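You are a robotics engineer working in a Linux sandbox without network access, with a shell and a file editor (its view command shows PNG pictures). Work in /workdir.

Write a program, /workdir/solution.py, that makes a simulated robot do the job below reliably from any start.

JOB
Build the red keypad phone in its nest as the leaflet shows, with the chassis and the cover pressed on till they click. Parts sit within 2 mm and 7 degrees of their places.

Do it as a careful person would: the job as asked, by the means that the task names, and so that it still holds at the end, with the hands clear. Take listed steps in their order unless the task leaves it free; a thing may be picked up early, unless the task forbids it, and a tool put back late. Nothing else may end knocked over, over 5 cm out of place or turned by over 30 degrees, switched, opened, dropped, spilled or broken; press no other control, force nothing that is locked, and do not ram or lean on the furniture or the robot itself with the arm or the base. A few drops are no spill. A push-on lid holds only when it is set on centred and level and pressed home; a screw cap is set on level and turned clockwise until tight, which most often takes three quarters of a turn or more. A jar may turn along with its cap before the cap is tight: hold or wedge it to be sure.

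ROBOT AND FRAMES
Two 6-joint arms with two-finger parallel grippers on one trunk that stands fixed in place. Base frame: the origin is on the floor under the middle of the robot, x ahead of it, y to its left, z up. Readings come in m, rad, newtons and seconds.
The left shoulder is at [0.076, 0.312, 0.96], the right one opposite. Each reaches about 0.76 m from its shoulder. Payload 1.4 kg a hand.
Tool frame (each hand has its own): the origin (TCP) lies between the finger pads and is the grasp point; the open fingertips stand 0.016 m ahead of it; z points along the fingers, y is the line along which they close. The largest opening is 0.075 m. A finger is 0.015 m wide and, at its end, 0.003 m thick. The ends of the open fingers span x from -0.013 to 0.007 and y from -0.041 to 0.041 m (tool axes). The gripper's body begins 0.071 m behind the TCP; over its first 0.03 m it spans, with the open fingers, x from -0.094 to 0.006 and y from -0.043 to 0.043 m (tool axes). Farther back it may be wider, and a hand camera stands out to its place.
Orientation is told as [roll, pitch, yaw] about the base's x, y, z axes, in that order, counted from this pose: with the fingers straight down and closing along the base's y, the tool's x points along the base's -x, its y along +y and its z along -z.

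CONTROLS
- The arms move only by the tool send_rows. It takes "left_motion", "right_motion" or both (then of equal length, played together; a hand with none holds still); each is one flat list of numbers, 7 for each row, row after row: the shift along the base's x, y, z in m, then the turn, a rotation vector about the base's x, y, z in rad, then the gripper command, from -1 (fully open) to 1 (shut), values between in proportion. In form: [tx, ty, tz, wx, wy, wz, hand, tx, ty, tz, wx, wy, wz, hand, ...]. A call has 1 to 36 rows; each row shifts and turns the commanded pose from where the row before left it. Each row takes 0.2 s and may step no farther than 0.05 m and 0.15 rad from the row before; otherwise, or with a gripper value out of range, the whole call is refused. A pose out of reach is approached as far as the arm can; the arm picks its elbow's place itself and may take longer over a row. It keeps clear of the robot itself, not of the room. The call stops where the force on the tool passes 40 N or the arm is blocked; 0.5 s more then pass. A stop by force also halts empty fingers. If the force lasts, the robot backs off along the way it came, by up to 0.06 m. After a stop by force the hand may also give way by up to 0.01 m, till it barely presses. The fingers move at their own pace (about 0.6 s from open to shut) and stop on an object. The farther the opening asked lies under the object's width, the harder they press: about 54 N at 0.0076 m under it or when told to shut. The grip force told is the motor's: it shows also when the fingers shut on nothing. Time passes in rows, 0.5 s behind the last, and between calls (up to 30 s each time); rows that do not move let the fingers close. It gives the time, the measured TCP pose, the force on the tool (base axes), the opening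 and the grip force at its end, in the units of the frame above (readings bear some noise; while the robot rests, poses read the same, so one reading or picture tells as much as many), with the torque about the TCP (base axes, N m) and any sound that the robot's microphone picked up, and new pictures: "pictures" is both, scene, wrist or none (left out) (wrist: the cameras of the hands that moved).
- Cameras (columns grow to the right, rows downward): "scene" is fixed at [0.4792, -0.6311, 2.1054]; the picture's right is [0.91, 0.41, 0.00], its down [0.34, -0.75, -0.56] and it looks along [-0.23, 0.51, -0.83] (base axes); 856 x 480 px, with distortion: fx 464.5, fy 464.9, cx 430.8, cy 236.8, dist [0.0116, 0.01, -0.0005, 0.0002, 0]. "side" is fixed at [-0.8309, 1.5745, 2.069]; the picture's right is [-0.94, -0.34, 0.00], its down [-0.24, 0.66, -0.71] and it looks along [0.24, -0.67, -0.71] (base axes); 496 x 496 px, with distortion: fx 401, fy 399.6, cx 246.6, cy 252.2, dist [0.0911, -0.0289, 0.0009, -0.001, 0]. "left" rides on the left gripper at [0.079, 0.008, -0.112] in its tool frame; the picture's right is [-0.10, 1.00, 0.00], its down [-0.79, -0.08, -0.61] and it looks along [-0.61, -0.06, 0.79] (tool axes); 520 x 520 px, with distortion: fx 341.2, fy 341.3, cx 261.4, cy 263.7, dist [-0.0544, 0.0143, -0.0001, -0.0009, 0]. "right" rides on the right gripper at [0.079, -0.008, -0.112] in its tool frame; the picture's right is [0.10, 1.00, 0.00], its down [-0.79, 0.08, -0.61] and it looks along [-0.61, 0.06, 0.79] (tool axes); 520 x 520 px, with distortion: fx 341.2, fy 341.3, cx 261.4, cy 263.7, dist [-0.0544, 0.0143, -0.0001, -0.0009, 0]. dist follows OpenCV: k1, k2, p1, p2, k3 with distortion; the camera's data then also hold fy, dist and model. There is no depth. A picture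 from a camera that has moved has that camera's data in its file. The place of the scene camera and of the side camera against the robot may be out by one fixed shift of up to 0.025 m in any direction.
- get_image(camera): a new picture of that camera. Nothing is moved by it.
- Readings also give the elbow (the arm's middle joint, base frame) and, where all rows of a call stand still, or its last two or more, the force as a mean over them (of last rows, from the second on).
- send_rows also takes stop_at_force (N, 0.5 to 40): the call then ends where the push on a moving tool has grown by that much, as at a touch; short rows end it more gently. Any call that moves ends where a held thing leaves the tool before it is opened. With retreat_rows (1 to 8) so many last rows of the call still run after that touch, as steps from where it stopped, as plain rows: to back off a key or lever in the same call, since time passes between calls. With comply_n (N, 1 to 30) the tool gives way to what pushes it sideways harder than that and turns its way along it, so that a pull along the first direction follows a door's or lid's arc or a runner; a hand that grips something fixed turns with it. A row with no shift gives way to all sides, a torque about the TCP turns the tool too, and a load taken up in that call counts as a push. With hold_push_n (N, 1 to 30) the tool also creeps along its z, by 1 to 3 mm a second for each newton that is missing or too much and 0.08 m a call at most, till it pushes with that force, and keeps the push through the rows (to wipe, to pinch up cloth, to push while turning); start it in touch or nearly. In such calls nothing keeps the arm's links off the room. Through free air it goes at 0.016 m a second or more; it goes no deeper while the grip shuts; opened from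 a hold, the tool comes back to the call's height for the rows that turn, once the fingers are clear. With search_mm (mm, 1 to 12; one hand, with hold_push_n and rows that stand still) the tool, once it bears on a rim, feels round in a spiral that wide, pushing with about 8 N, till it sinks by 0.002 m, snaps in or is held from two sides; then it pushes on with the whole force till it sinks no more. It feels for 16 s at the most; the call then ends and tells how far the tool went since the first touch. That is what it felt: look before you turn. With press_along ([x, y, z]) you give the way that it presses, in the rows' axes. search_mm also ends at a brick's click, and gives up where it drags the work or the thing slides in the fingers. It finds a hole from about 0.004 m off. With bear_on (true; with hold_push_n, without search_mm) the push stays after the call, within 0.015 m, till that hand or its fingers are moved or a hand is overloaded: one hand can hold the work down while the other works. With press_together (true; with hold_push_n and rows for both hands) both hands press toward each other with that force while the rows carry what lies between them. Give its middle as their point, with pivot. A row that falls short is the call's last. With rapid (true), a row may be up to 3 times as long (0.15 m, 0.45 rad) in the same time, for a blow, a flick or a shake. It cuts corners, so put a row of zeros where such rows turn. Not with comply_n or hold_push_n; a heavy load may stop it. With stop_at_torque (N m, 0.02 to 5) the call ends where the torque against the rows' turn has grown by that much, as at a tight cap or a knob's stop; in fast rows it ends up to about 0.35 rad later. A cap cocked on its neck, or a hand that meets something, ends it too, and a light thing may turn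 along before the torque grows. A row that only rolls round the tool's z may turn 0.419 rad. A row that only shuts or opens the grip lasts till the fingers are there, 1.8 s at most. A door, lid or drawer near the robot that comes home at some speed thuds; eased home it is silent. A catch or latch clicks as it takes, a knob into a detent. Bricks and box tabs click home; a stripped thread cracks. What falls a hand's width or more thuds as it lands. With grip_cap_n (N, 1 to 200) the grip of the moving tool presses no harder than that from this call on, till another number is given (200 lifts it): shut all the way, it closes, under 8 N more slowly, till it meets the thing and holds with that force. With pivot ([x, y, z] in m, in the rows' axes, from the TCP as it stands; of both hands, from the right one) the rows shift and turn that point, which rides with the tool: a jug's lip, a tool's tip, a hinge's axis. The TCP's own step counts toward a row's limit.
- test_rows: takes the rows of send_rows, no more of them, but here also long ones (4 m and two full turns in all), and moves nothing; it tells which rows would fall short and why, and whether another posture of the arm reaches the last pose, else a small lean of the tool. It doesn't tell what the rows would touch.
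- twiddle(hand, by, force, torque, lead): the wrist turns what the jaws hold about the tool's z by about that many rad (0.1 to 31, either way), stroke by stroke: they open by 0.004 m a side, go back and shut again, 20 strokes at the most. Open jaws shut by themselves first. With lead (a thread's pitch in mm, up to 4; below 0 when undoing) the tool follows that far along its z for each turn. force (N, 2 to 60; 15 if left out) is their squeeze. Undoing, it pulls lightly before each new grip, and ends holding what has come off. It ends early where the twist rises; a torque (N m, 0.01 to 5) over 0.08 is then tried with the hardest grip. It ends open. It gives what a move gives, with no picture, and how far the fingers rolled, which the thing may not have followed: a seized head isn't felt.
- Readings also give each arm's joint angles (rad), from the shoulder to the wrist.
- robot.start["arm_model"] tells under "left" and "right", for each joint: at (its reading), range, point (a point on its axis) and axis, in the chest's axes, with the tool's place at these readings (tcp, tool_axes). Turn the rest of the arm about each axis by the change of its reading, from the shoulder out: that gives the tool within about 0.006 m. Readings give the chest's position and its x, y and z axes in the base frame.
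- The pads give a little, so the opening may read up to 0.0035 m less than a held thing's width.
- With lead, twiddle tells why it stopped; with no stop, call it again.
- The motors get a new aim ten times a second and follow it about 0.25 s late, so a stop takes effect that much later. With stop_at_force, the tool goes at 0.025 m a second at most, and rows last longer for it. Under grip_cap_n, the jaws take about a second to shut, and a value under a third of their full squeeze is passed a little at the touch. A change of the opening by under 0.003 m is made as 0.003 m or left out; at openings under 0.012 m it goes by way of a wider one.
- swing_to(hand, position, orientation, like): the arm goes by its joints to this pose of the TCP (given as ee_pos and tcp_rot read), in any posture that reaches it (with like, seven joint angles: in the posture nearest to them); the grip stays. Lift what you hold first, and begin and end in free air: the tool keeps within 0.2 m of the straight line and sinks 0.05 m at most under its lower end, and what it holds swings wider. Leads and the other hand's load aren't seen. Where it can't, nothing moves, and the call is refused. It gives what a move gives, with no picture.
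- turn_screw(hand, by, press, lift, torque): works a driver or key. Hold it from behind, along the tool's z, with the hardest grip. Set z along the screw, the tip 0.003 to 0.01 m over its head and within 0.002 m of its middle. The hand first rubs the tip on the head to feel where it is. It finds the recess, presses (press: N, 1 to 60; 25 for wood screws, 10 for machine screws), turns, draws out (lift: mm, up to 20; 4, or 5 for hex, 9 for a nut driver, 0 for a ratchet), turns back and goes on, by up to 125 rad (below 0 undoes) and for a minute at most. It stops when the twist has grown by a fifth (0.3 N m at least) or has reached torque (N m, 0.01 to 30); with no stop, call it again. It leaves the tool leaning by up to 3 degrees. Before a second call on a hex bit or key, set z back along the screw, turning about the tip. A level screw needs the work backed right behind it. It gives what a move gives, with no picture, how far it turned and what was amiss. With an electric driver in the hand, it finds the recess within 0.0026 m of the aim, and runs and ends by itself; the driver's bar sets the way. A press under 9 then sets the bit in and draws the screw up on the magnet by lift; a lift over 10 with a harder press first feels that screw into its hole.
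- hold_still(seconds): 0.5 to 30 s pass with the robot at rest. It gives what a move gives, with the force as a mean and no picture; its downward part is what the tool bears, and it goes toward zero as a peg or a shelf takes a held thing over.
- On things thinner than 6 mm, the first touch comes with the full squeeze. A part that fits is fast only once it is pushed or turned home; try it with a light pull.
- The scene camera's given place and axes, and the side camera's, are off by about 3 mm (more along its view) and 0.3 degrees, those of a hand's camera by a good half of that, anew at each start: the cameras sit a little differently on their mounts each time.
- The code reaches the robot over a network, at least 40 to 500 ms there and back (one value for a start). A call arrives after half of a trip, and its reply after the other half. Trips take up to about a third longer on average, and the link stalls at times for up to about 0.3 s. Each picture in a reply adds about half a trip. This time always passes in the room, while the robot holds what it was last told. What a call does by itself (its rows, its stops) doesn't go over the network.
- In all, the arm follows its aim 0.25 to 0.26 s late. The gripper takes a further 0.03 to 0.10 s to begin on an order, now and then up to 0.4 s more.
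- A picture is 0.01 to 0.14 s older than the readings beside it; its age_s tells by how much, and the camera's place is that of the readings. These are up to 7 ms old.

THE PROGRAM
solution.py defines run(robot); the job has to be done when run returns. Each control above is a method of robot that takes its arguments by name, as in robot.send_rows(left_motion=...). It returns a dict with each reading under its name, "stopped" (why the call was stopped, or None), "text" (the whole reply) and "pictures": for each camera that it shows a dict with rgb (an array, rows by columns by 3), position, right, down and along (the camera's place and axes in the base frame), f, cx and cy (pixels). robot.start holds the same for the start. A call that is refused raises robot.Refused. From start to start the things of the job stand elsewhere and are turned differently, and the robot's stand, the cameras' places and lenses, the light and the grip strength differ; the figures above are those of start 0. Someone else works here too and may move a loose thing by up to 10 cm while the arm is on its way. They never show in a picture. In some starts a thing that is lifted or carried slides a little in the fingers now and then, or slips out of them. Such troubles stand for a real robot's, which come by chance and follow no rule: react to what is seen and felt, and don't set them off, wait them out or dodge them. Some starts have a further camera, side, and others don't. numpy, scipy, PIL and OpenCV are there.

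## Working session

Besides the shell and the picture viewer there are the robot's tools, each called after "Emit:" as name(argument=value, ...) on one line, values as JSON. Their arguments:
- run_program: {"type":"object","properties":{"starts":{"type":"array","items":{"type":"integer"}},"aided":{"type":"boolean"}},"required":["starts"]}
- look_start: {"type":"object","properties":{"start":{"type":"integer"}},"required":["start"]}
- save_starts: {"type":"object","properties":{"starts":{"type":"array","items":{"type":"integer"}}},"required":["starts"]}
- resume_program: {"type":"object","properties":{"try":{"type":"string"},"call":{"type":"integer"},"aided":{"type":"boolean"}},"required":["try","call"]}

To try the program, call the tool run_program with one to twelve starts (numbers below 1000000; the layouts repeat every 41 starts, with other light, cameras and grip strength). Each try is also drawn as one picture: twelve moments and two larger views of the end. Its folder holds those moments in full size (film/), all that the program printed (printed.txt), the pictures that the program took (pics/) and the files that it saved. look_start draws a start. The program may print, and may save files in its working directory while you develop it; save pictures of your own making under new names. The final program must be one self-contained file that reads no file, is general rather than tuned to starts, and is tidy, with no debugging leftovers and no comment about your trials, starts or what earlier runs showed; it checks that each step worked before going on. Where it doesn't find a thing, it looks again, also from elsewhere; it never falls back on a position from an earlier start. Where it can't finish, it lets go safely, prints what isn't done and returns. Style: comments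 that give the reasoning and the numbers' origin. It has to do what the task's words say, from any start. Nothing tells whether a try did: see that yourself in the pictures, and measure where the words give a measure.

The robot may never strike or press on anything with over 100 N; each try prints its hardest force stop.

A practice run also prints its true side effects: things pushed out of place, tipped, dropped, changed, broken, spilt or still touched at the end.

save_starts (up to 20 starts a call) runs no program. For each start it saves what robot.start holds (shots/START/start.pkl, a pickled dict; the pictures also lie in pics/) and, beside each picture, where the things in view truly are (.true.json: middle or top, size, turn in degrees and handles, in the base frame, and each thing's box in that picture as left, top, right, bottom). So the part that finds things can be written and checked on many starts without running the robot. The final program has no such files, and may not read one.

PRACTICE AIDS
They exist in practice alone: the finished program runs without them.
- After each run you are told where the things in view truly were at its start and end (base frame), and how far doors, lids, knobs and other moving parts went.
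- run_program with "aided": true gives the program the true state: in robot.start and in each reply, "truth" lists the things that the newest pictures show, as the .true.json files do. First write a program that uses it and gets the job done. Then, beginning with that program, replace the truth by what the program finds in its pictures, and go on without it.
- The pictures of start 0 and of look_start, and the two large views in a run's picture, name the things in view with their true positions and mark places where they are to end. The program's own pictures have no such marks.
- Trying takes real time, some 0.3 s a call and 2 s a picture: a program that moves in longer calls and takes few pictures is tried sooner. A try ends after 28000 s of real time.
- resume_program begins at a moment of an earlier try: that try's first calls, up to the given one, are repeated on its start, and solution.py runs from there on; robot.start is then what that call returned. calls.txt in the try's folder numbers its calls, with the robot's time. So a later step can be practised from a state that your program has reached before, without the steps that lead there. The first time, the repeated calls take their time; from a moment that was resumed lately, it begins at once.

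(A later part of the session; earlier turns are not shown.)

View /workdir/view/a.png

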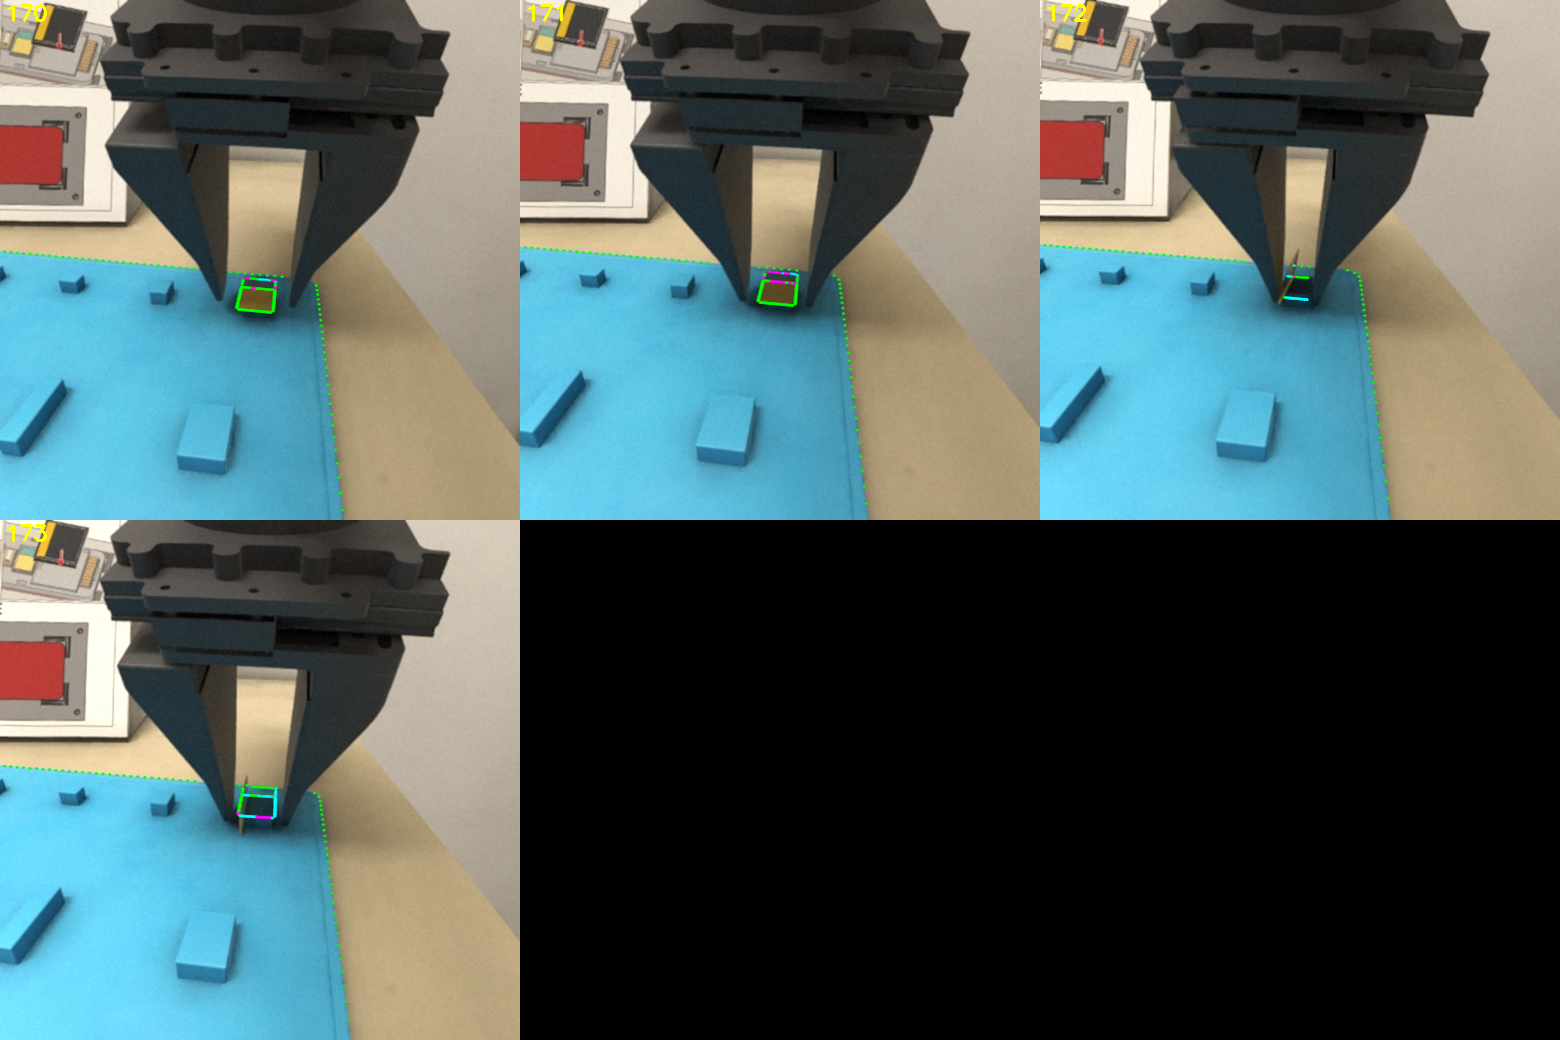

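View /workdir/view/b.png

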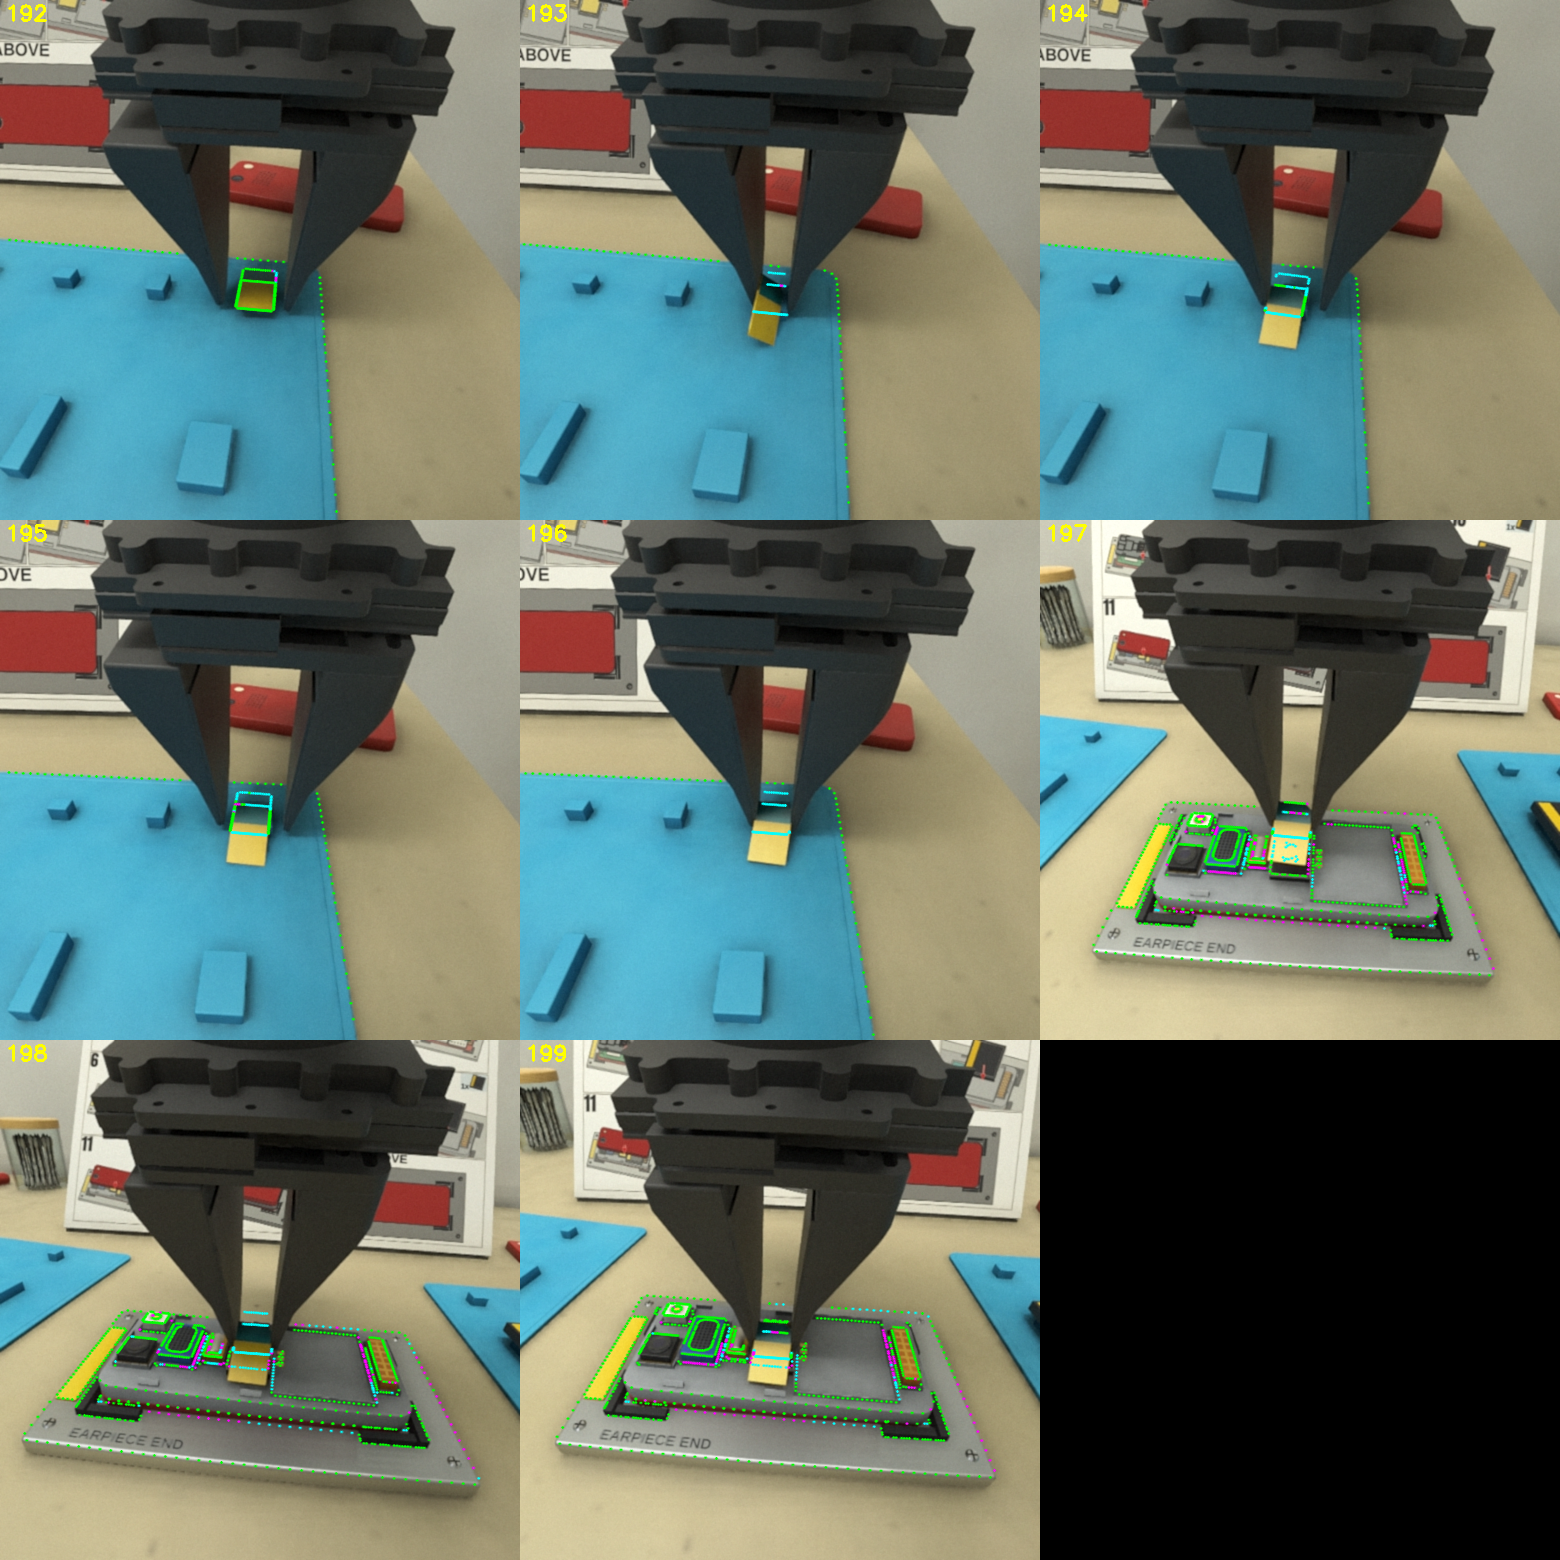

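View /workdir/view/c.png

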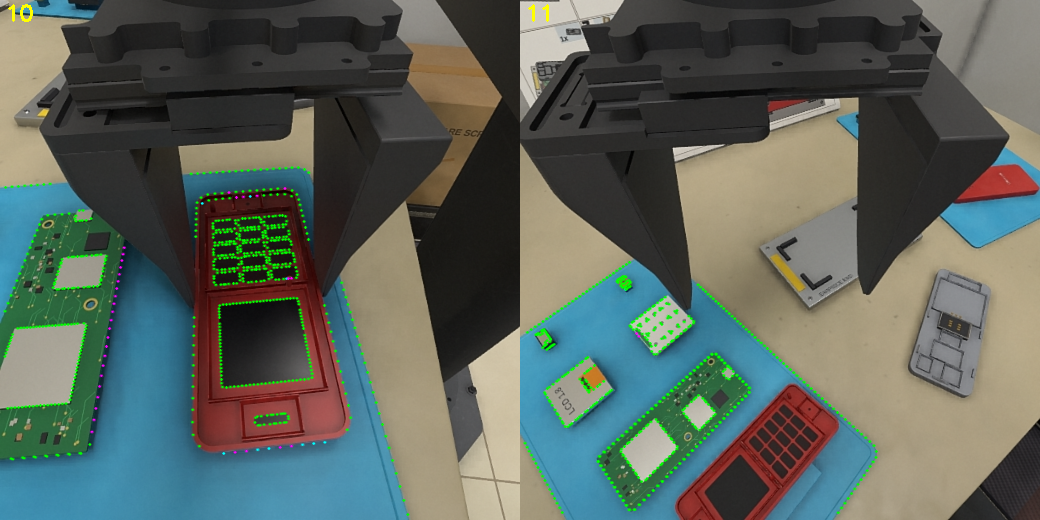

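```bash
cd /workdir && ls runs | sed -E 's/_start.*//' | uniq -c | tail -14 | tr '\n' ';'; echo; cat > /tmp/cards.py <<'E'
import glob,re,sys
for f in sorted(glob.glob('/workdir/runs/0[45]*/log.txt')):
    L=open(f).read().split('\n')
    on=False; g=None; last=None
    for l in L:
        if '=== step' in l: on='test card' in l
        if not on: continue
        if ' grip ' in l: g=l.split('grip ')[1]
        if ' pick ' in l: last=l.split('pick ')[1].split(']')[0]+']'
        if ' held ' in l: print(f.split('/')[3][:16].ljust(16),g,last,re.sub(r'\s+',' ',l.split('held ')[1])[:150])
E
python /tmp/cards.py | tail -90; cat dev/exp19.py; sed -n 1,60p src/25_models.py | grep -n -i -A3 card
```

```text
      3 041;      1 042;      4 043;      1 044;      9 045;      8 046;      4 047;     12 048;      1 049;     12 050;     10 051;      8 052;      4 053;     12 054;
040_start89      left 0 0 direct  [-0.7 -0.6  0.9]  [-0.8 -0.5 -0.7 -1.6 0.1 -0.4] slant 0.58 (0.89 63) opening 2.45 11.80 T[434 12 22 y-89 t0]
040_start89      left 0 0 direct  [-0.2 -0.6  0.1]  [-0.4 -0.2 0.2 -0.5 0.2 0.3] slant 0.18 (0.98 64) opening 2.75 8.60 T[434 12 22 y-89 t0]
040_start89      left 0 0 direct  [-0.0 -0.4 -0.3]  [ 0.1 -0.1 -0.0 -1.7 -0.0 -0.2] slant 0.71 (1 61) opening 2.75 12.70 T[434 12 22 y-89 t0]
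040_start89      left 0 10 direct  [ 0.0 -0.4 -0.9]  [ 0.1 -0.0 0.8 -0.4 0.1 -0.2] slant 0.23 (1 67) opening 2.75 13.90 T[434 12 22 y-89 t0]
040_start89      left 0 10 direct  [0.3 0.3 0.0]  [ 0.3 -0.1 -0.2 -1.1 0.1 -0.4] slant 0.53 (1 59) opening 2.75 13.80 T[434 12 22 y-89 t0]
040_start89      left 0 10 direct  [ 0.9  0.7 -0.5]  [ 0.6 -0.8 -2.2 -0.8 0.2 -0.2] slant 0.30 (1 56) opening -3.55 0.10 T[434 12 22 y-89 t0]
040_start89      left 0 10 direct  [0.1 0.0 0.3]  [-0.1 -0.2 -0.4 -1.3 -0.1 0.2] slant 0.54 (1 66) opening 2.45 11.80 T[434 12 22 y-89 t0]
040_start89      left 0 10 direct  [ 0.4 -0.1  0.2]  [ 0.4 -0.3 -0.6 -1.3 -0.2 -0.2] slant 0.61 (1 61) opening 2.75 13.50 T[434 12 22 y-89 t0]
040_start89      left 0 10 direct  [ 0.3 -0.4 -0.2]  [ 0.1 -0.2 0.3 -0.8 -0.0 0.3] slant 0.39 (0.99 57) opening 2.75 9.00 T[434 12 22 y-89 t0]
040_start89      right 180 5 direct  [ 0.1  0.3 -0.2]  [ 0.0 -0.4 -0.3 3.0 -0.0 0.1] slant 1.29 (0.88 71) opening 2.75 12.90 T[433 12 22 y-90 t0]
040_start89      right 180 5 direct  [-0.2  0.5 -0.2]  [ 0.0 3.3 -1.7 -1.9 0.1 -0.4] slant 0.88 (0.95 54) opening -3.15 0.00 T[435 13 22 y-89 t0]
040_start89      right 180 5 direct  [ 0.7 -1.2 -0.3]  [-0.7 -0.6 0.7 -0.2 0.3 0.0] slant 0.27 (0.97 58) opening 2.75 13.00 T[434 13 22 y-90 t0]
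040_start89      right 180 5 direct  [ 0.6 -0.2  0.7]  [-0.3 -0.4 -0.2 -0.4 0.1 -0.3] slant 0.19 (1 59) opening 2.75 13.40 T[434 13 22 y-90 t0]
040_start89      right 180 5 direct  [ 0.4 -0.4 -0.3]  [-0.4 -0.4 -0.2 -3.2 -0.1 -0.6] slant 1.29 (0.89 60) opening 2.75 10.70 T[434 13 22 y-90 t0]
040_start89      right 180 5 direct  [-0.6 -0.1  0.9]  [ 0.9 -0.4 -0.8 -0.0 -0.1 -0.7] slant 0.02 (0.89 55) opening 2.45 11.70 T[434 13 22 y-90 t0]
040_start89      right 180 10 direct  [ 0.4 -0.7 -0.8]  [-0.6 -0.5 1.5 -1.5 -0.1 0.3] slant 0.62 (0.97 52) opening 2.75 12.20 T[434 12 22 y-91 t0]
040_start89      right 180 10 direct  [0.1 0.2 0.0]  [-0.0 -0.2 -0.1 -0.0 -0.2 0.6] slant 0.04 (1 54) opening 2.75 13.10 T[434 12 22 y-90 t0]
040_start89      right 180 10 direct  [ 0.8 -0.1 -0.6]  [-0.6 -0.1 0.3 -0.4 0.0 0.0] slant 0.20 (1 53) opening 2.75 10.60 T[434 12 22 y-90 t0]
040_start89      right 180 10 direct  [ 0.4 -0.4 -0.0]  [-0.4 -0.2 -0.0 0.4 -0.0 -0.0] slant 0.20 (0.99 53) opening 2.75 13.40 T[434 12 22 y-90 t0]
040_start89      right 180 10 direct  [ 0.3  0.6 -0.5]  [-0.1 -0.5 0.6 0.9 -0.1 0.2] slant 0.36 (0.97 55) opening 2.75 14.50 T[433 12 22 y-90 t0]
040_start89      right 180 10 direct  [ 0.2 -0.5 -0.6]  [-0.3 -0.4 0.7 -0.0 -0.0 -0.3] slant 0.02 (0.97 57) opening 2.75 13.60 T[433 12 22 y-90 t0]
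040_start89      left 0 15 direct  [ 0.5  0.9 -0.1]  [ 0.6 -0.3 -0.0 -2.1 -0.1 -0.3] slant 0.84 (0.93 47) opening 2.45 12.50 T[434 12 22 y-90 t0]
040_start89      left 0 15 direct  [ 0.3  0.2 -0.2]  [ 0.3 -0.2 0.2 -1.2 -0.1 0.0] slant 0.54 (0.96 49) opening 2.45 13.50 T[434 12 22 y-90 t0]
040_start89      left 0 15 direct  [-0.4 -0.5 -0.7]  [-0.3 -0.3 0.4 -1.0 -0.1 0.5] slant 0.51 (1 51) opening 2.75 14.00 T[434 13 22 y-89 t0]
040_start89      left 0 15 direct  [0.7 0.8 0.4]  [ 1.0 -0.2 0.4 -1.4 0.1 -0.1] slant 0.59 (0.99 54) opening 2.75 13.60 T[434 12 22 y-89 t0]
040_start89      left 0 15 direct  [-0.0  0.1  0.2]  [-0.2 -0.1 -0.2 -1.3 0.0 1.8] slant 0.63 (1 53) opening 2.45 12.60 T[434 12 22 y-90 t0]
040_start89      left 0 15 direct  [-0.2  0.3  0.3]  [-0.5 -0.2 -0.2 -0.8 -0.0 -0.2] slant 0.41 (0.99 50) opening 2.45 12.60 T[434 12 22 y-89 t0]
040_start89      left 0 -5 direct  [-0.3 -0.8 -0.6]  [-0.8 -0.0 0.8 -1.6 -0.1 -0.2] slant 0.62 (0.93 60) opening 2.75 11.90 T[434 13 23 y-89 t0]
040_start89      left 0 -5 direct  [-0.6 -1.4 -0.2]  [-0.5 -0.1 0.2 0.1 -0.1 -0.1] slant 0.13 (0.81 58) opening 2.75 13.70 T[434 12 22 y-89 t0]
040_start89      left 0 -5 direct  [-0.1 -1.3  0.8]  [ 0.1 3.0 -1.8 -0.7 0.1 0.2] slant 0.34 (1 62) opening -3.15 0.20 T[435 12 22 y-89 t0]
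040_start89      left 0 -5 direct  [0.1 1.9 0.3]  [ 0.2 0.3 -0.6 7.2 0.3 -0.7] slant 3.19 (0.63 50) opening 2.45 12.70 T[435 13 22 y-90 t0]
040_start89      left 0 -5 direct  [ 0.5  0.9 -0.2]  [ 0.4 -0.4 0.2 0.1 -0.1 -0.0] slant 0.04 (1 43) opening 2.75 13.70 T[434 13 22 y-89 t0]
040_start89      left 0 -5 direct  [-0.8  0.3 -0.2]  [-0.9 -0.4 0.9 -4.0 0.1 -0.3] slant 1.72 (1 35) opening 2.75 14.50 T[434 13 22 y-89 t0]
040_start89      right 180 15 direct  [ 0.0 -0.1  0.4]  [-0.1 -0.4 -0.8 -2.6 -0.1 0.0] slant 1.04 (0.97 55) opening 2.45 12.60 T[434 12 22 y-89 t0]
040_start89      right 180 15 direct  [-0.1  0.4 -0.5]  [ 0.6 -0.4 0.6 1.4 -0.2 0.7] slant 0.74 (0.96 64) opening 2.75 13.30 T[433 12 22 y-89 t0]
040_start89      right 180 15 direct  [-1.0  0.3  0.1]  [ 1.1 -0.1 0.6 -2.1 -0.1 0.1] slant 0.87 (0.72 66) opening 2.45 13.10 T[434 12 22 y-90 t0]
040_start90      right 180 0 direct  [ 0.7  0.7 -0.7]  [-0.6 -0.4 1.5 -3.8 1.2 -0.1] slant 1.81 (0.98 94) opening -0.55 13.80 T[469 -407 11 y-94 t4]
048_start129     right 180 0 direct  [ 0.3  0.7 -1.1]  [ 0.4 -0.4 2.5 -5.4 1.0 0.2] slant 2.43 (0.96 91) opening -0.65 12.80 T[457 -345 10 y-83 t6]
048_start129     right 180 0 direct  [ 1.8 -0.6 -0.2]  [-1.3 -0.3 1.4 5.7 1.3 0.6] slant 2.62 (0.96 89) opening -0.65 14.20 T[457 -346 10 y-80 t3]
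048_start132     right 180 0 direct  [ 0.6 -0.3  0.8]  [-0.4 -0.3 0.0 5.8 0.9 0.1] slant 2.59 (0.95 93) opening -0.65 13.00 T[511 -314 11 y-90 t5]
048_start132     right 180 0 direct  [ 0.6 -1.2  1.1]  [ 0.3 -0.3 3.7 11.1 0.3 0.5] slant 4.87 (0.96 91) opening -1.15 13.40 T[512 -314 9 y-91 t12]
048_start132     right 180 0 direct  [ 0.5 -0.1  0.7]  [-0.4 -0.3 0.5 -1.7 0.6 0.0] slant 0.74 (0.96 94) opening -0.65 14.70 T[510 -314 10 y-91 t2]
048_start133     right 90 25 direct  [-0.2 -0.5 -0.6]  [-0.1 1.1 1.0 1.1 -0.6 0.5] slant 0.28 (1 50) opening -0.90 14.80 T[598 -236 10 y-91 t4]
048_start134     right 180 0 direct  [ 0.7 -0.8 -0.2]  [-1.0 -0.2 0.5 3.9 1.0 0.1] slant 1.71 (0.9 89) opening -0.35 10.40 T[482 -285 10 y-89 t4]
048_start137     right 180 0 direct  [ 0.6  0.3 -0.2]  [-0.3 -0.1 1.5 -3.1 0.9 0.1] slant 1.48 (0.95 91) opening -0.75 14.00 T[526 -257 10 y-83 t5]
048_start138     right 180 0 direct  [0.2 0.3 0.5]  [ 0.2 -0.3 0.7 -3.0 0.9 -0.1] slant 1.25 (0.96 93) opening -0.65 13.60 T[502 -264 10 y-91 t3]
048_start141     right 180 0 direct  [ 1.1 -0.1 -0.4]  [-0.7 -0.2 1.9 -1.0 1.3 0.0] slant 0.41 (0.95 93) opening -0.35 12.20 T[501 -286 10 y-88 t2]
048_start142     right 180 0 direct  [ 1.1  0.2 -0.4]  [-1.0 -0.2 -1.2 1.8 0.4 0.1] slant 0.83 (0.97 96) opening -0.45 11.40 T[527 -319 10 y-97 t1]
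048_start144     right 90 15 direct  [ 0.8  1.0 -0.2]  [ 0.1 2.0 1.0 2.1 0.1 -0.3] slant 0.57 (1 61) opening -0.80 10.20 T[578 -196 10 y-81 t1]
050_start147     right 180 5 direct  [ 0.6 -0.5 -0.4]  [ 0.0 -0.2 1.6 -1.1 1.4 0.2] slant 0.46 (0.99 95) opening -0.55 13.90 T[482 -229 10 y-96 t2]
050_start149     right 180 15 direct  [-0.5  0.6 -0.9]  [ 1.1 -0.5 0.5 -4.5 1.4 -0.1] slant 1.85 (1 88) opening -0.55 13.60 T[488 -219 11 y-104 t4]
050_start150     right 180 15 direct  [-1.0  0.8 -0.4]  [ 1.7 -0.3 -0.9 -0.6 1.5 -0.2] slant 0.32 (1 95) opening -0.55 13.10 T[523 -190 10 y-87 t0]
050_start151     right 90 15 direct  [ 0.9  0.7 -0.2]  [ 0.2 -0.2 -0.8 0.7 -0.5 -0.3] slant 0.15 (1 73) opening -1.00 13.40 T[584 -295 10 y-101 t1]
050_start151     right 90 15 direct  [ 0.9  0.7 -0.2] thing left the tool; the commanded pose is now the measured one
050_start151     right 180 25 direct  [ 1.4 -0.3  0.3]  [-1.2 -0.3 -0.1 -0.0 0.2 -0.1] slant 0.10 (0.99 84) opening -0.75 14.30 T[584 -295 10 y-102 t2]
050_start152     right 180 0 direct  [0.3 0.5 0.1]  [-0.0 -0.3 1.7 -8.6 0.8 0.1] slant 3.82 (0.96 91) opening -1.05 13.10 T[475 -317 9 y-91 t9]
050_start152     right 180 0 direct  [-0.1  0.1  0.1]  [-0.1 -0.3 2.7 -9.4 0.9 -0.2] slant 4.05 (0.96 92) opening -1.05 13.70 T[474 -317 10 y-91 t10]
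050_start152     right 180 0 direct  [-0.5  0.8  0.8]  [ 0.4 -0.3 -0.1 1.4 0.5 -0.1] slant 0.60 (0.96 93) opening -0.75 14.20 T[475 -317 11 y-91 t2]
050_start154     right 180 25 direct  [ 0.3  0.5 -0.9]  [ 0.6 -0.4 3.0 -6.1 1.7 0.1] slant 2.60 (0.99 83) opening -1.05 11.60 T[523 -199 10 y-92 t6]
050_start154     right 180 25 direct  [-1.0 -0.3 -0.4]  [ 2.1 -0.3 1.2 -5.2 1.3 0.1] slant 2.24 (0.99 83) opening -1.05 13.80 T[524 -199 11 y-92 t5]
050_start154     right 180 25 direct  [-1.0 -0.3 -0.4] thing left the tool; the commanded pose is now the measured one
050_start154     left 0 5 direct  [ 1.1 -1.1  3.2]  [ 1.7 0.5 -2.9 -5.2 0.4 2.3] slant 1.73 (0.44 23) opening -3.65 2.10 T[428 93 19 y-89 t0]
050_start154     left 0 5 direct  [-0.5  1.2  2.8]  [ 1.3 0.2 -1.4 6.9 0.4 -0.7] slant 1.50 (0.73 56) opening -0.05 15.50 T[424 94 19 y-90 t11]
050_start154     left 0 -5 direct  [ 0.0 -0.5  3.5]  [ 0.9 2.2 -3.2 4.2 -0.3 -0.1] slant 1.53 (0.98 60) opening 3.95 12.40 T[424 92 19 y-90 t1]
050_start154     left 0 -5 direct  [-0.1 -0.3  3.1]  [ 1.0 2.1 -3.2 0.7 -0.1 -0.0] slant 0.01 (1 60) opening 4.15 13.30 T[424 93 19 y-91 t1]
050_start154     left 0 -5 direct  [ 1.0 -0.4  3.1]  [ 1.9 2.1 -2.8 1.3 0.3 -0.1] slant 0.54 (1 56) opening 3.95 13.70 T[424 92 19 y-90 t0]
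050_start154     left 0 -5 direct  [3.3 0.1 3.5]  [ 4.3 2.1 -2.3 1.3 -0.2 0.8] slant 0.01 (1 58) opening 4.15 13.40 T[424 93 19 y-90 t1]
050_start154     left 0 -5 direct  [-0.4 -0.4  2.8]  [ 4.5 0.2 -2.6 0.9 -1.1 0.4] slant 0.00 (0 0) opening -1.45 1.60 T[425 95 19 y-90 t0]
050_start155     right 180 0 direct  [ 1.5 -0.1 -0.3]  [-0.9 -0.1 1.2 0.2 1.1 0.1] slant 0.05 (0.99 97) opening -0.35 12.80 T[489 -302 10 y-89 t1]
050_start156     right 90 15 direct  [ 0.4  1.2 -0.4]  [ 0.2 -0.2 1.2 0.5 -16.2 0.1] slant 4.34 (0.92 63) opening -1.80 13.00 T[584 -273 9 y-90 t17]
050_start156     right 90 15 direct  [-0.4  1.2  0.1] thing left the tool; the commanded pose is now the measured one
050_start156     right 90 15 direct  [-0.4  1.2  0.1]  [ 1.1 -0.2 0.2 -0.2 1.5 1.0] slant 0.36 (0.18 9) opening -2.80 5.40 T[584 -268 9 y-92 t83]
050_start157     right 180 0 direct  [ 1.0  0.2 -1.0]  [-0.7 -0.2 3.0 0.3 1.2 0.3] slant 0.02 (0.96 92) opening -0.45 14.80 T[477 -263 11 y-88 t0]
050_start157     right 180 0 direct  [-0.7  0.5  0.4]  [ 1.0 1.7 -0.6 -4.5 0.6 0.1] slant 1.95 (0.98 93) opening -3.65 0.00 T[479 -263 10 y-89 t5]
050_start157     right 180 0 direct  [-0.3 -0.9  0.8]  [ 0.6 -0.2 0.3 0.9 0.8 -0.3] slant 0.48 (0.96 95) opening -0.65 14.10 T[481 -263 10 y-89 t0]
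054_start161     right 180 0 direct  [ 0.3 -0.1  0.4]  [-0.2 -0.3 -0.3 1.5 0.6 -0.1] slant 0.76 (0.98 95) opening -0.45 14.20 T[548 -387 10 y-85 t1]
054_start162     right 90 25 direct  [ 0.6  0.9 -0.7]  [ 0.5 1.0 3.0 0.1 0.2 -0.0] slant 0.04 (0.41 13) opening -1.30 0.00 T[626 -264 7 y83 t111]
054_start163     right 180 0 direct  [ 0.7  0.7 -0.6]  [-0.4 -0.4 2.2 2.8 1.1 0.1] slant 1.09 (0.97 91) opening -0.45 14.60 T[538 -310 10 y-86 t2]
054_start164     right 90 30 direct  [ 0.2  0.5 -0.5]  [-0.2 -0.8 2.0 1.1 12.2 0.1] slant 3.19 (0.9 44) opening -1.50 12.80 T[605 -239 10 y-84 t13]
054_start164     right 90 30 direct  [0.3 0.6 0.5]  [-0.7 1.0 0.6 -0.4 -0.3 -0.2] slant 0.11 (0.3 23) opening -1.50 12.40 T[605 -239 12 y-84 t19]
054_start167     right 180 10 direct  [ 0.2 -0.7 -0.1]  [ 0.5 -0.3 1.7 5.1 1.5 0.1] slant 2.16 (1 90) opening -0.65 14.80 T[442 -296 10 y-104 t5]
054_start168     right 180 0 direct  [-0.2  0.8 -0.7]  [ 0.7 -0.3 1.6 0.0 0.9 0.3] slant 0.03 (0.98 94) opening -0.45 12.60 T[446 -281 10 y-88 t0]
054_start169     right 180 0 direct  [ 0.9  0.2 -0.8]  [-0.4 -0.3 3.2 -8.3 1.0 -0.1] slant 3.64 (0.96 90) opening -0.95 15.20 T[484 -274 10 y-90 t9]
054_start169     right 180 0 direct  [0.2 0.1 0.0]  [ 0.3 -0.2 -1.5 1.4 0.7 -0.3] slant 0.57 (0.96 93) opening -0.75 14.60 T[484 -274 10 y-90 t0]
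054_start174     right 90 25 direct  [-0.4  0.0  0.2]  [-0.4 -0.9 -0.1 0.5 0.6 0.0] slant 0.11 (0.82 42) opening -0.90 14.90 T[598 -235 11 y-92 t0]
054_start197     right 90 15 direct  [ 0.7  0.9 -1.0] thing left the tool; the commanded pose is now the measured one
054_start197     right 90 15 direct  [ 0.7  0.9 -1.0]  [-0.6 -0.1 -0.5 0.3 0.4 -0.2] slant 0.05 (0 0) opening -3.00 0.00 T[571 -272 3 y-61 t60]
054_start197     right 90 15 direct  [-1.8 -1.1 -1.0]  [-0.9 -1.7 1.2 0.0 0.2 1.2] slant 0.03 (0 0) opening -1.00 14.80 T[572 -271 4 y-98 t28]
054_start200     right 90 25 direct  [ 1.5  0.8 -1.1]  [-0.7 1.4 3.0 1.0 11.1 -0.2] slant 2.93 (0.88 39) opening -1.50 12.50 T[606 -231 10 y-98 t13]
054_start200     right 90 25 direct  [0.6 0.1 0.9]  [ 0.2 0.0 1.2 0.3 -3.8 0.2] slant 1.01 (0.72 31) opening -1.10 13.70 T[606 -231 10 y-99 t4]
def run(robot):
    job, index = begin(robot)
    try:
        world = job.world
        world.survey()
        step = BOARD; part = world[step.part]
        seat = raised(world['nest'].frame, 0.014)
        for round in range(4):
            grip, stage = plan(world, step, seat, [])
            job.arm, job.grip = grip.arm, grip
            free = crowding(world, part, grip, part.frame) < CLEAR_BELOW
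            note('grip', *name_of(grip), grip.width / MM, free)
            try:
                job.pick(step, grip, exact=free)
                grip.arm.travel(raised(seat, 0.02) @ inverse(part.place))
                world.look(grip.arm, world['nest'], part)
                note('over ', step_between(seat, part.frame) / UNITS, 'slid', step_between(part.expected, part.place) / UNITS, truth(part))
                job.unload(grip.arm)
                note('unloaded', truth(part))
            except Trouble as trouble:
                job.recover(step, trouble)
        print('done', DEV['calls'], DEV['looks'])
    except Exception: print(''.join(traceback.format_exc().splitlines(True)[-5:]))
35:    'test card': Shape(slab(15.2, 24.85, 0.3, 0.8, TEAL), patch(15.2, 16.75, 0.85, YELLOW, (0, -4.05))),
36-    'small battery': Shape(slab(38.1, 44.1, 0.5, 5.75, BLACK), patch(7.3, 40.4, 6.1, YELLOW, (-13.55, 0))),
37-    'battery cover': Shape(slab(124, 54, 0, 8.1, RED, radius=8), disc(6.8, 9.1, WHITE, (-50.6, 15.55)),
38-                           disc(9.2, 9.5, SMOKE, (-50.8, -8.2))),
--
47:                      'test card': (66.2, 120)}}
48-# A riser is about 0.8 times as long and as wide as its part.
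49-SHAPES.update({mat: Shape(slab(190, 300, 0, 3, BLUE, radius=8),
50-                          *[slab(*SHAPES[name].size[:2] * 0.8 / MM, 3, RISER_TOP[mat], BLUE, spot, trust=0)
```

```bash
cd /workdir && ls -la dev | tail -30; for n in 16 17 18; do echo "--- exp$n"; cat dev/exp$n.py; done; grep -l "test card" dev/*.py; cat tools/lib.py
```

```text
total 108
drwxr-xr-x  2 agent agent 4096 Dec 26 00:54 .
drwxr-xr-x 13 agent agent 4096 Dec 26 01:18 ..
-rw-r--r--  1 agent agent 2835 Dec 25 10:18 exp1.py
-rw-r--r--  1 agent agent 1302 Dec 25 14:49 exp10.py
-rw-r--r--  1 agent agent  686 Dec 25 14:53 exp11.py
-rw-r--r--  1 agent agent  940 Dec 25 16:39 exp12.py
-rw-r--r--  1 agent agent 1188 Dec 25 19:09 exp13.py
-rw-r--r--  1 agent agent 2288 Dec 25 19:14 exp14.py
-rw-r--r--  1 agent agent 1031 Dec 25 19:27 exp15.py
-rw-r--r--  1 agent agent 1193 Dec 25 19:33 exp16.py
-rw-r--r--  1 agent agent 2859 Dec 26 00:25 exp17.py
-rw-r--r--  1 agent agent 2587 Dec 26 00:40 exp18.py
-rw-r--r--  1 agent agent 1105 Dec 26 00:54 exp19.py
-rw-r--r--  1 agent agent 1362 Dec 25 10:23 exp2.py
-rw-r--r--  1 agent agent 1352 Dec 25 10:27 exp3.py
-rw-r--r--  1 agent agent 1241 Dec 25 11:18 exp4.py
-rw-r--r--  1 agent agent 1774 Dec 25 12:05 exp5.py
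-rw-r--r--  1 agent agent 1195 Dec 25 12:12 exp6.py
-rw-r--r--  1 agent agent 2295 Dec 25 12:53 exp7.py
-rw-r--r--  1 agent agent 2337 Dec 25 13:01 exp8.py
-rw-r--r--  1 agent agent 1388 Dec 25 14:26 exp9.py
-rw-r--r--  1 agent agent 4667 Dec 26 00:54 hooks.py
-rw-r--r--  1 agent agent  808 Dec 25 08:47 photo.py
-rw-r--r--  1 agent agent 1540 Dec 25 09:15 photo2.py
-rw-r--r--  1 agent agent  670 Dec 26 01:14 run1.py
-rw-r--r--  1 agent agent 1453 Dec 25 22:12 stir.py
--- exp16
def run(robot):
    job, index = begin(robot)
    W = job.world
    try:
        W.survey()
        checkpoint(W, 0)
        W['face shell'].put(flat_pose(0, 0, 0.0076), SURE, W['nest'])
        for step in (STEPS[6], STEPS[14]):
            part = W[step.part]
            seat = W['nest'].frame @ flat_pose(0, 0, 0.0126 if step.part == 'chassis' else 0.021)
            swung_any = False
            for k in range(4):
                t0 = time.time()
                grip, stage = plan(W, step, seat, [])
                note('plan', step.part, part.frame[:2, 3] / MM, yaw_of(part.frame) / DEG, grip and name_of(grip), None if stage is None else stage[:2, 3] / MM, time.time() - t0)
                if grip is not None: break
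                swung_any = True
                job.swing(part)
            print(step.part, 'swings', k, grip and name_of(grip))
            if swung_any and grip:
                job.arm, job.grip = grip.arm, grip
                job.pick(step, grip, exact=stage is None)
                job.unload(grip.arm)
                note('unloaded', truth(part))
        job.withdraw()
    except Exception: print(''.join(traceback.format_exc().splitlines(True)[-5:]))
--- exp17
def run(robot):
    job, index = begin(robot)
    W = job.world
    W.survey()
    seed = int(abs(W['left mat'].frame[0, 3]) * 1e5) % 12
    def trial(step, grip, methods, lift):
        arm, part = grip.arm, W[step.part]; root = part.chain()[-1]
        W.make_way(arm); W.attend(arm, root)
        arm.travel(raised(part.frame @ grip.hold, 0.025), grip.width + 0.012); W.look(arm, root, part)
        arm.adjust(raised(part.frame @ grip.hold, part.shape.high[0, 2] + 0.002)); W.look(arm, root, part)
        narrow = grip.width + 7 * MM
        for cap, short in methods:
            goal = lambda: raised(part.frame @ grip.hold, 0 if lift else -0.002)
            arm.reach(goal(), (2, 1.2, 2))
            for least in (4, 2):
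                arm.settle(goal(), narrow, (1.2, 1.0, 0.7), least); e = W.look(arm, root, part)
                if (np.abs(arm.miss(goal())) < (2.2, 2, 1.3)).all(): break
            if e.agreement(part)[0] < 0.5: note('gone', truth(part)); return
            z, lying, t0, m = arm.hand.place[2, 3], part.place, DEV['clock'], arm.miss(goal())
            arm.fingers(grip.width - short * MM if short else 0, 6, grip_cap_n=cap)
            out = [part.name[:4], grip.yaw, grip.lean, 'cap', cap, short, 'bend', arm.joints[2], m, 'rise', (arm.hand.place[2, 3] - z) / MM, 'open', (arm.opening - grip.width) / MM, arm.reply[arm.side + '_grip_force'], 'dt', DEV['clock'] - t0, truth(part)]
            if lift:
                here = arm.hand.place
                arm.adjust(raised(here, 0.006), pictures='none')
                arm.send([flat_pose(0.006 * np.cos(a), 0.006 * np.sin(a), 0) @ arm.aim for a in np.arange(12) * 1.05] + [arm.aim])
                out += [truth(part), (arm.opening - grip.width) / MM]
                arm.reach(here, (1, 1, 1), 5)
            else:
                z = arm.hand.place[2, 3]; arm.fingers(grip.width - short * MM if short else 0, 2, grip_cap_n=15)
                out += ['then', (arm.hand.place[2, 3] - z) / MM, (arm.opening - grip.width) / MM, arm.reply[arm.side + '_grip_force']]
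            note('X', *out)
            arm.fingers(narrow, 3)
            part.put(lying, (1, 1, 0.1, 0.1, 0.1, 3), part.host); W.look(arm, root, part)
        arm.rise(0.02, pictures='none')
    def rot(l, k): return l[k % len(l):] + l[:k % len(l)]
    for number, yaws, methods, lift in ((2, (0, 180), [(15, 0), (5, 0), (15, 3)] * 2, False), (12, (0, 180), [(14, 3), (5, 3), (2.5, 3), (5, 0)], True), (12, (90, 270), [(14, 3), (5, 3), (2.5, 3)], True)):
        try:
            step = STEPS[number]; part = W[step.part]
            grips = [g for _, g in ranked(grips_on(part.shape, W.arms.values(), 'xy', step.tip), part.frame) if g.yaw in yaws]
            if grips: trial(step, grips[0], rot(methods, seed), lift)
        except Exception: note(''.join(traceback.format_exc().splitlines(True)[-2:]))
--- exp18
def run(robot):
    job, index = begin(robot)
    W = job.world
    for side, arm in W.arms.items():
        if side == 'right':
            W.make_way(arm)
            mine = [W.lookout(arm, number) for number in range(3)]
            settle_camera(mine); arm.cast = colour_cast(mine)
            for view in mine: view.cast = arm.cast
            W.find(W['right mat'], [(arm, view) for view in mine[:2]], [arm], first=True)
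            W.square_up(arm, W['right mat'], mine)
    seed = int(abs(W['right mat'].frame[0, 3]) * 1e5) % 12
    def trial(step, grip, methods):
        arm, part = grip.arm, W[step.part]; root = part.chain()[-1]
        W.make_way(arm); W.attend(arm, root)
        arm.travel(raised(part.frame @ grip.hold, 0.025), grip.width + 0.012); W.look(arm, root, part)
        arm.adjust(raised(part.frame @ grip.hold, part.shape.high[0, 2] + 0.002)); W.look(arm, root, part)
        narrow = grip.width + 7 * MM
        for short, depth, cap in methods:
            goal = lambda: raised(part.frame @ grip.hold, depth * MM)
            arm.reach(goal(), (2, 1.2, 2), 4)
            for least in (2, 2):
                arm.settle(goal(), narrow, (2, 1.0, 1.0), least); e = W.look(arm, root, part)
                if (np.abs(arm.miss(goal())) < (2.5, 2, 1.5)).all(): break
            if e.agreement(part)[0] < 0.5: note('gone', truth(part)); return
            z, lying, m = arm.hand.place[2, 3], part.place, arm.miss(goal())
            arm.fingers(grip.width - short * MM, 4, grip_cap_n=cap)
            out = [grip.yaw, grip.lean, 'short', short, depth, cap, 'bend', arm.joints[2], m, 'rise', (arm.hand.place[2, 3] - z) / MM, 'open', (arm.opening - grip.width) / MM, arm.reply[arm.side + '_grip_force'], truth(part)]
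            if short < 2:
                arm.fingers(grip.width - (short + 3.1) * MM, 3, grip_cap_n=14)
                out += ['then', (arm.opening - grip.width) / MM, arm.reply[arm.side + '_grip_force'], truth(part)]
            note('X', *out)
            arm.fingers(narrow, 3)
            part.put(lying, (1, 1, 0.1, 0.1, 0.1, 3), part.host); W.look(arm, root, part)
        arm.rise(0.02, pictures='none')
    def rot(l, k): return l[k % len(l):] + l[:k % len(l)]
    try:
        step = STEPS[12]; part = W[step.part]
        grips = [g for _, g in ranked(grips_on(part.shape, [W.arms['right']], 'xy', step.tip), part.frame) if g.yaw in (90, 270)]
        trial(step, grips[0], rot([(0.8, 0, 200), (0.8, -2, 200), (1.4, 0, 200), (3, -2.5, 14)], seed) * 3)
    except Exception: note(''.join(traceback.format_exc().splitlines(True)[-2:]))
dev/exp7.py
dev/exp8.py
dev/photo.py
import pickle,sys,glob,json,time; sys.path.insert(0,'/workdir/tools')
for f in sorted(glob.glob('/workdir/src/[1-8]*.py')): exec(compile(open(f).read(),f,'exec'))
np.set_printoptions(precision=2,suppress=True,linewidth=200)
def note(*a): pass
def record(*a): pass
def truths(s):
    T={}
    for f in glob.glob(f'/workdir/shots/{s%41}/pics/*.true.json'):
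        for t in json.load(open(f))['things']: T[t['name']]=t
    return T
def draw(v,e,sc=2,crop=None):
    im=cv2.resize(v.rgb[...,::-1],None,fx=sc,fy=sc,interpolation=cv2.INTER_CUBIC)
    if e is not None:
        u=v.pixels(e.in_camera()); r=e.misses()
        for a,b,w,t in zip(u,r,e.weight,e.trust):
            c=(0,255,0) if abs(b)<1 and w>.25*t else ((255,0,255) if w>.25*t else (255,255,0))
            cv2.circle(im,tuple((((a+.5)*sc-.5)*8).astype(int)),4+sc*2,c,-1,cv2.LINE_AA,3)
    if crop: im=im[crop[1]*sc:crop[3]*sc,crop[0]*sc:crop[2]*sc]
    return np.ascontiguousarray(im[::-1,::-1])
def sheet(name,ims,n):
    ims=list(ims)
    while len(ims)%n: ims.append(ims[0]*0)
    cv2.imwrite('/workdir/view/'+name,np.vstack([np.hstack(ims[i:i+n]) for i in range(0,len(ims),n)]))
def replies(run):
    out=[]
    with open(glob.glob(f'/workdir/runs/{run}*')[0]+'/replies.pkl','rb') as f:
        while True:
            try: out.append(pickle.load(f))
            except EOFError: return out
class Fake:
    def __init__(s,st): s.start=st
def fresh(run): return World(Fake(pickle.load(open(glob.glob(f'/workdir/runs/{run}*')[0]+'/start.pkl','rb'))))
_h={}; exec(open('/workdir/dev/hooks.py').read().replace('np.set_printoptions','#'),{**globals()},_h); load_state=_h['load_state']
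def look_at(run,n,W=None):
    W=W or fresh(run); L=pickle.load(open(glob.glob(f'/workdir/runs/{run}*')[0]+f'/looks/{n:03d}.pkl','rb')); load_state(W,L['state'])
    arm=W.arms[L['side']]; pic=dict(L['pic']); pic['rgb']=cv2.imdecode(pic['rgb'],1)
    v=View(pic,arm.camera,L['opening']); v.cast=arm.cast; v.read=L['read']
    return W,arm,v,L
def truth(part): return ''
```

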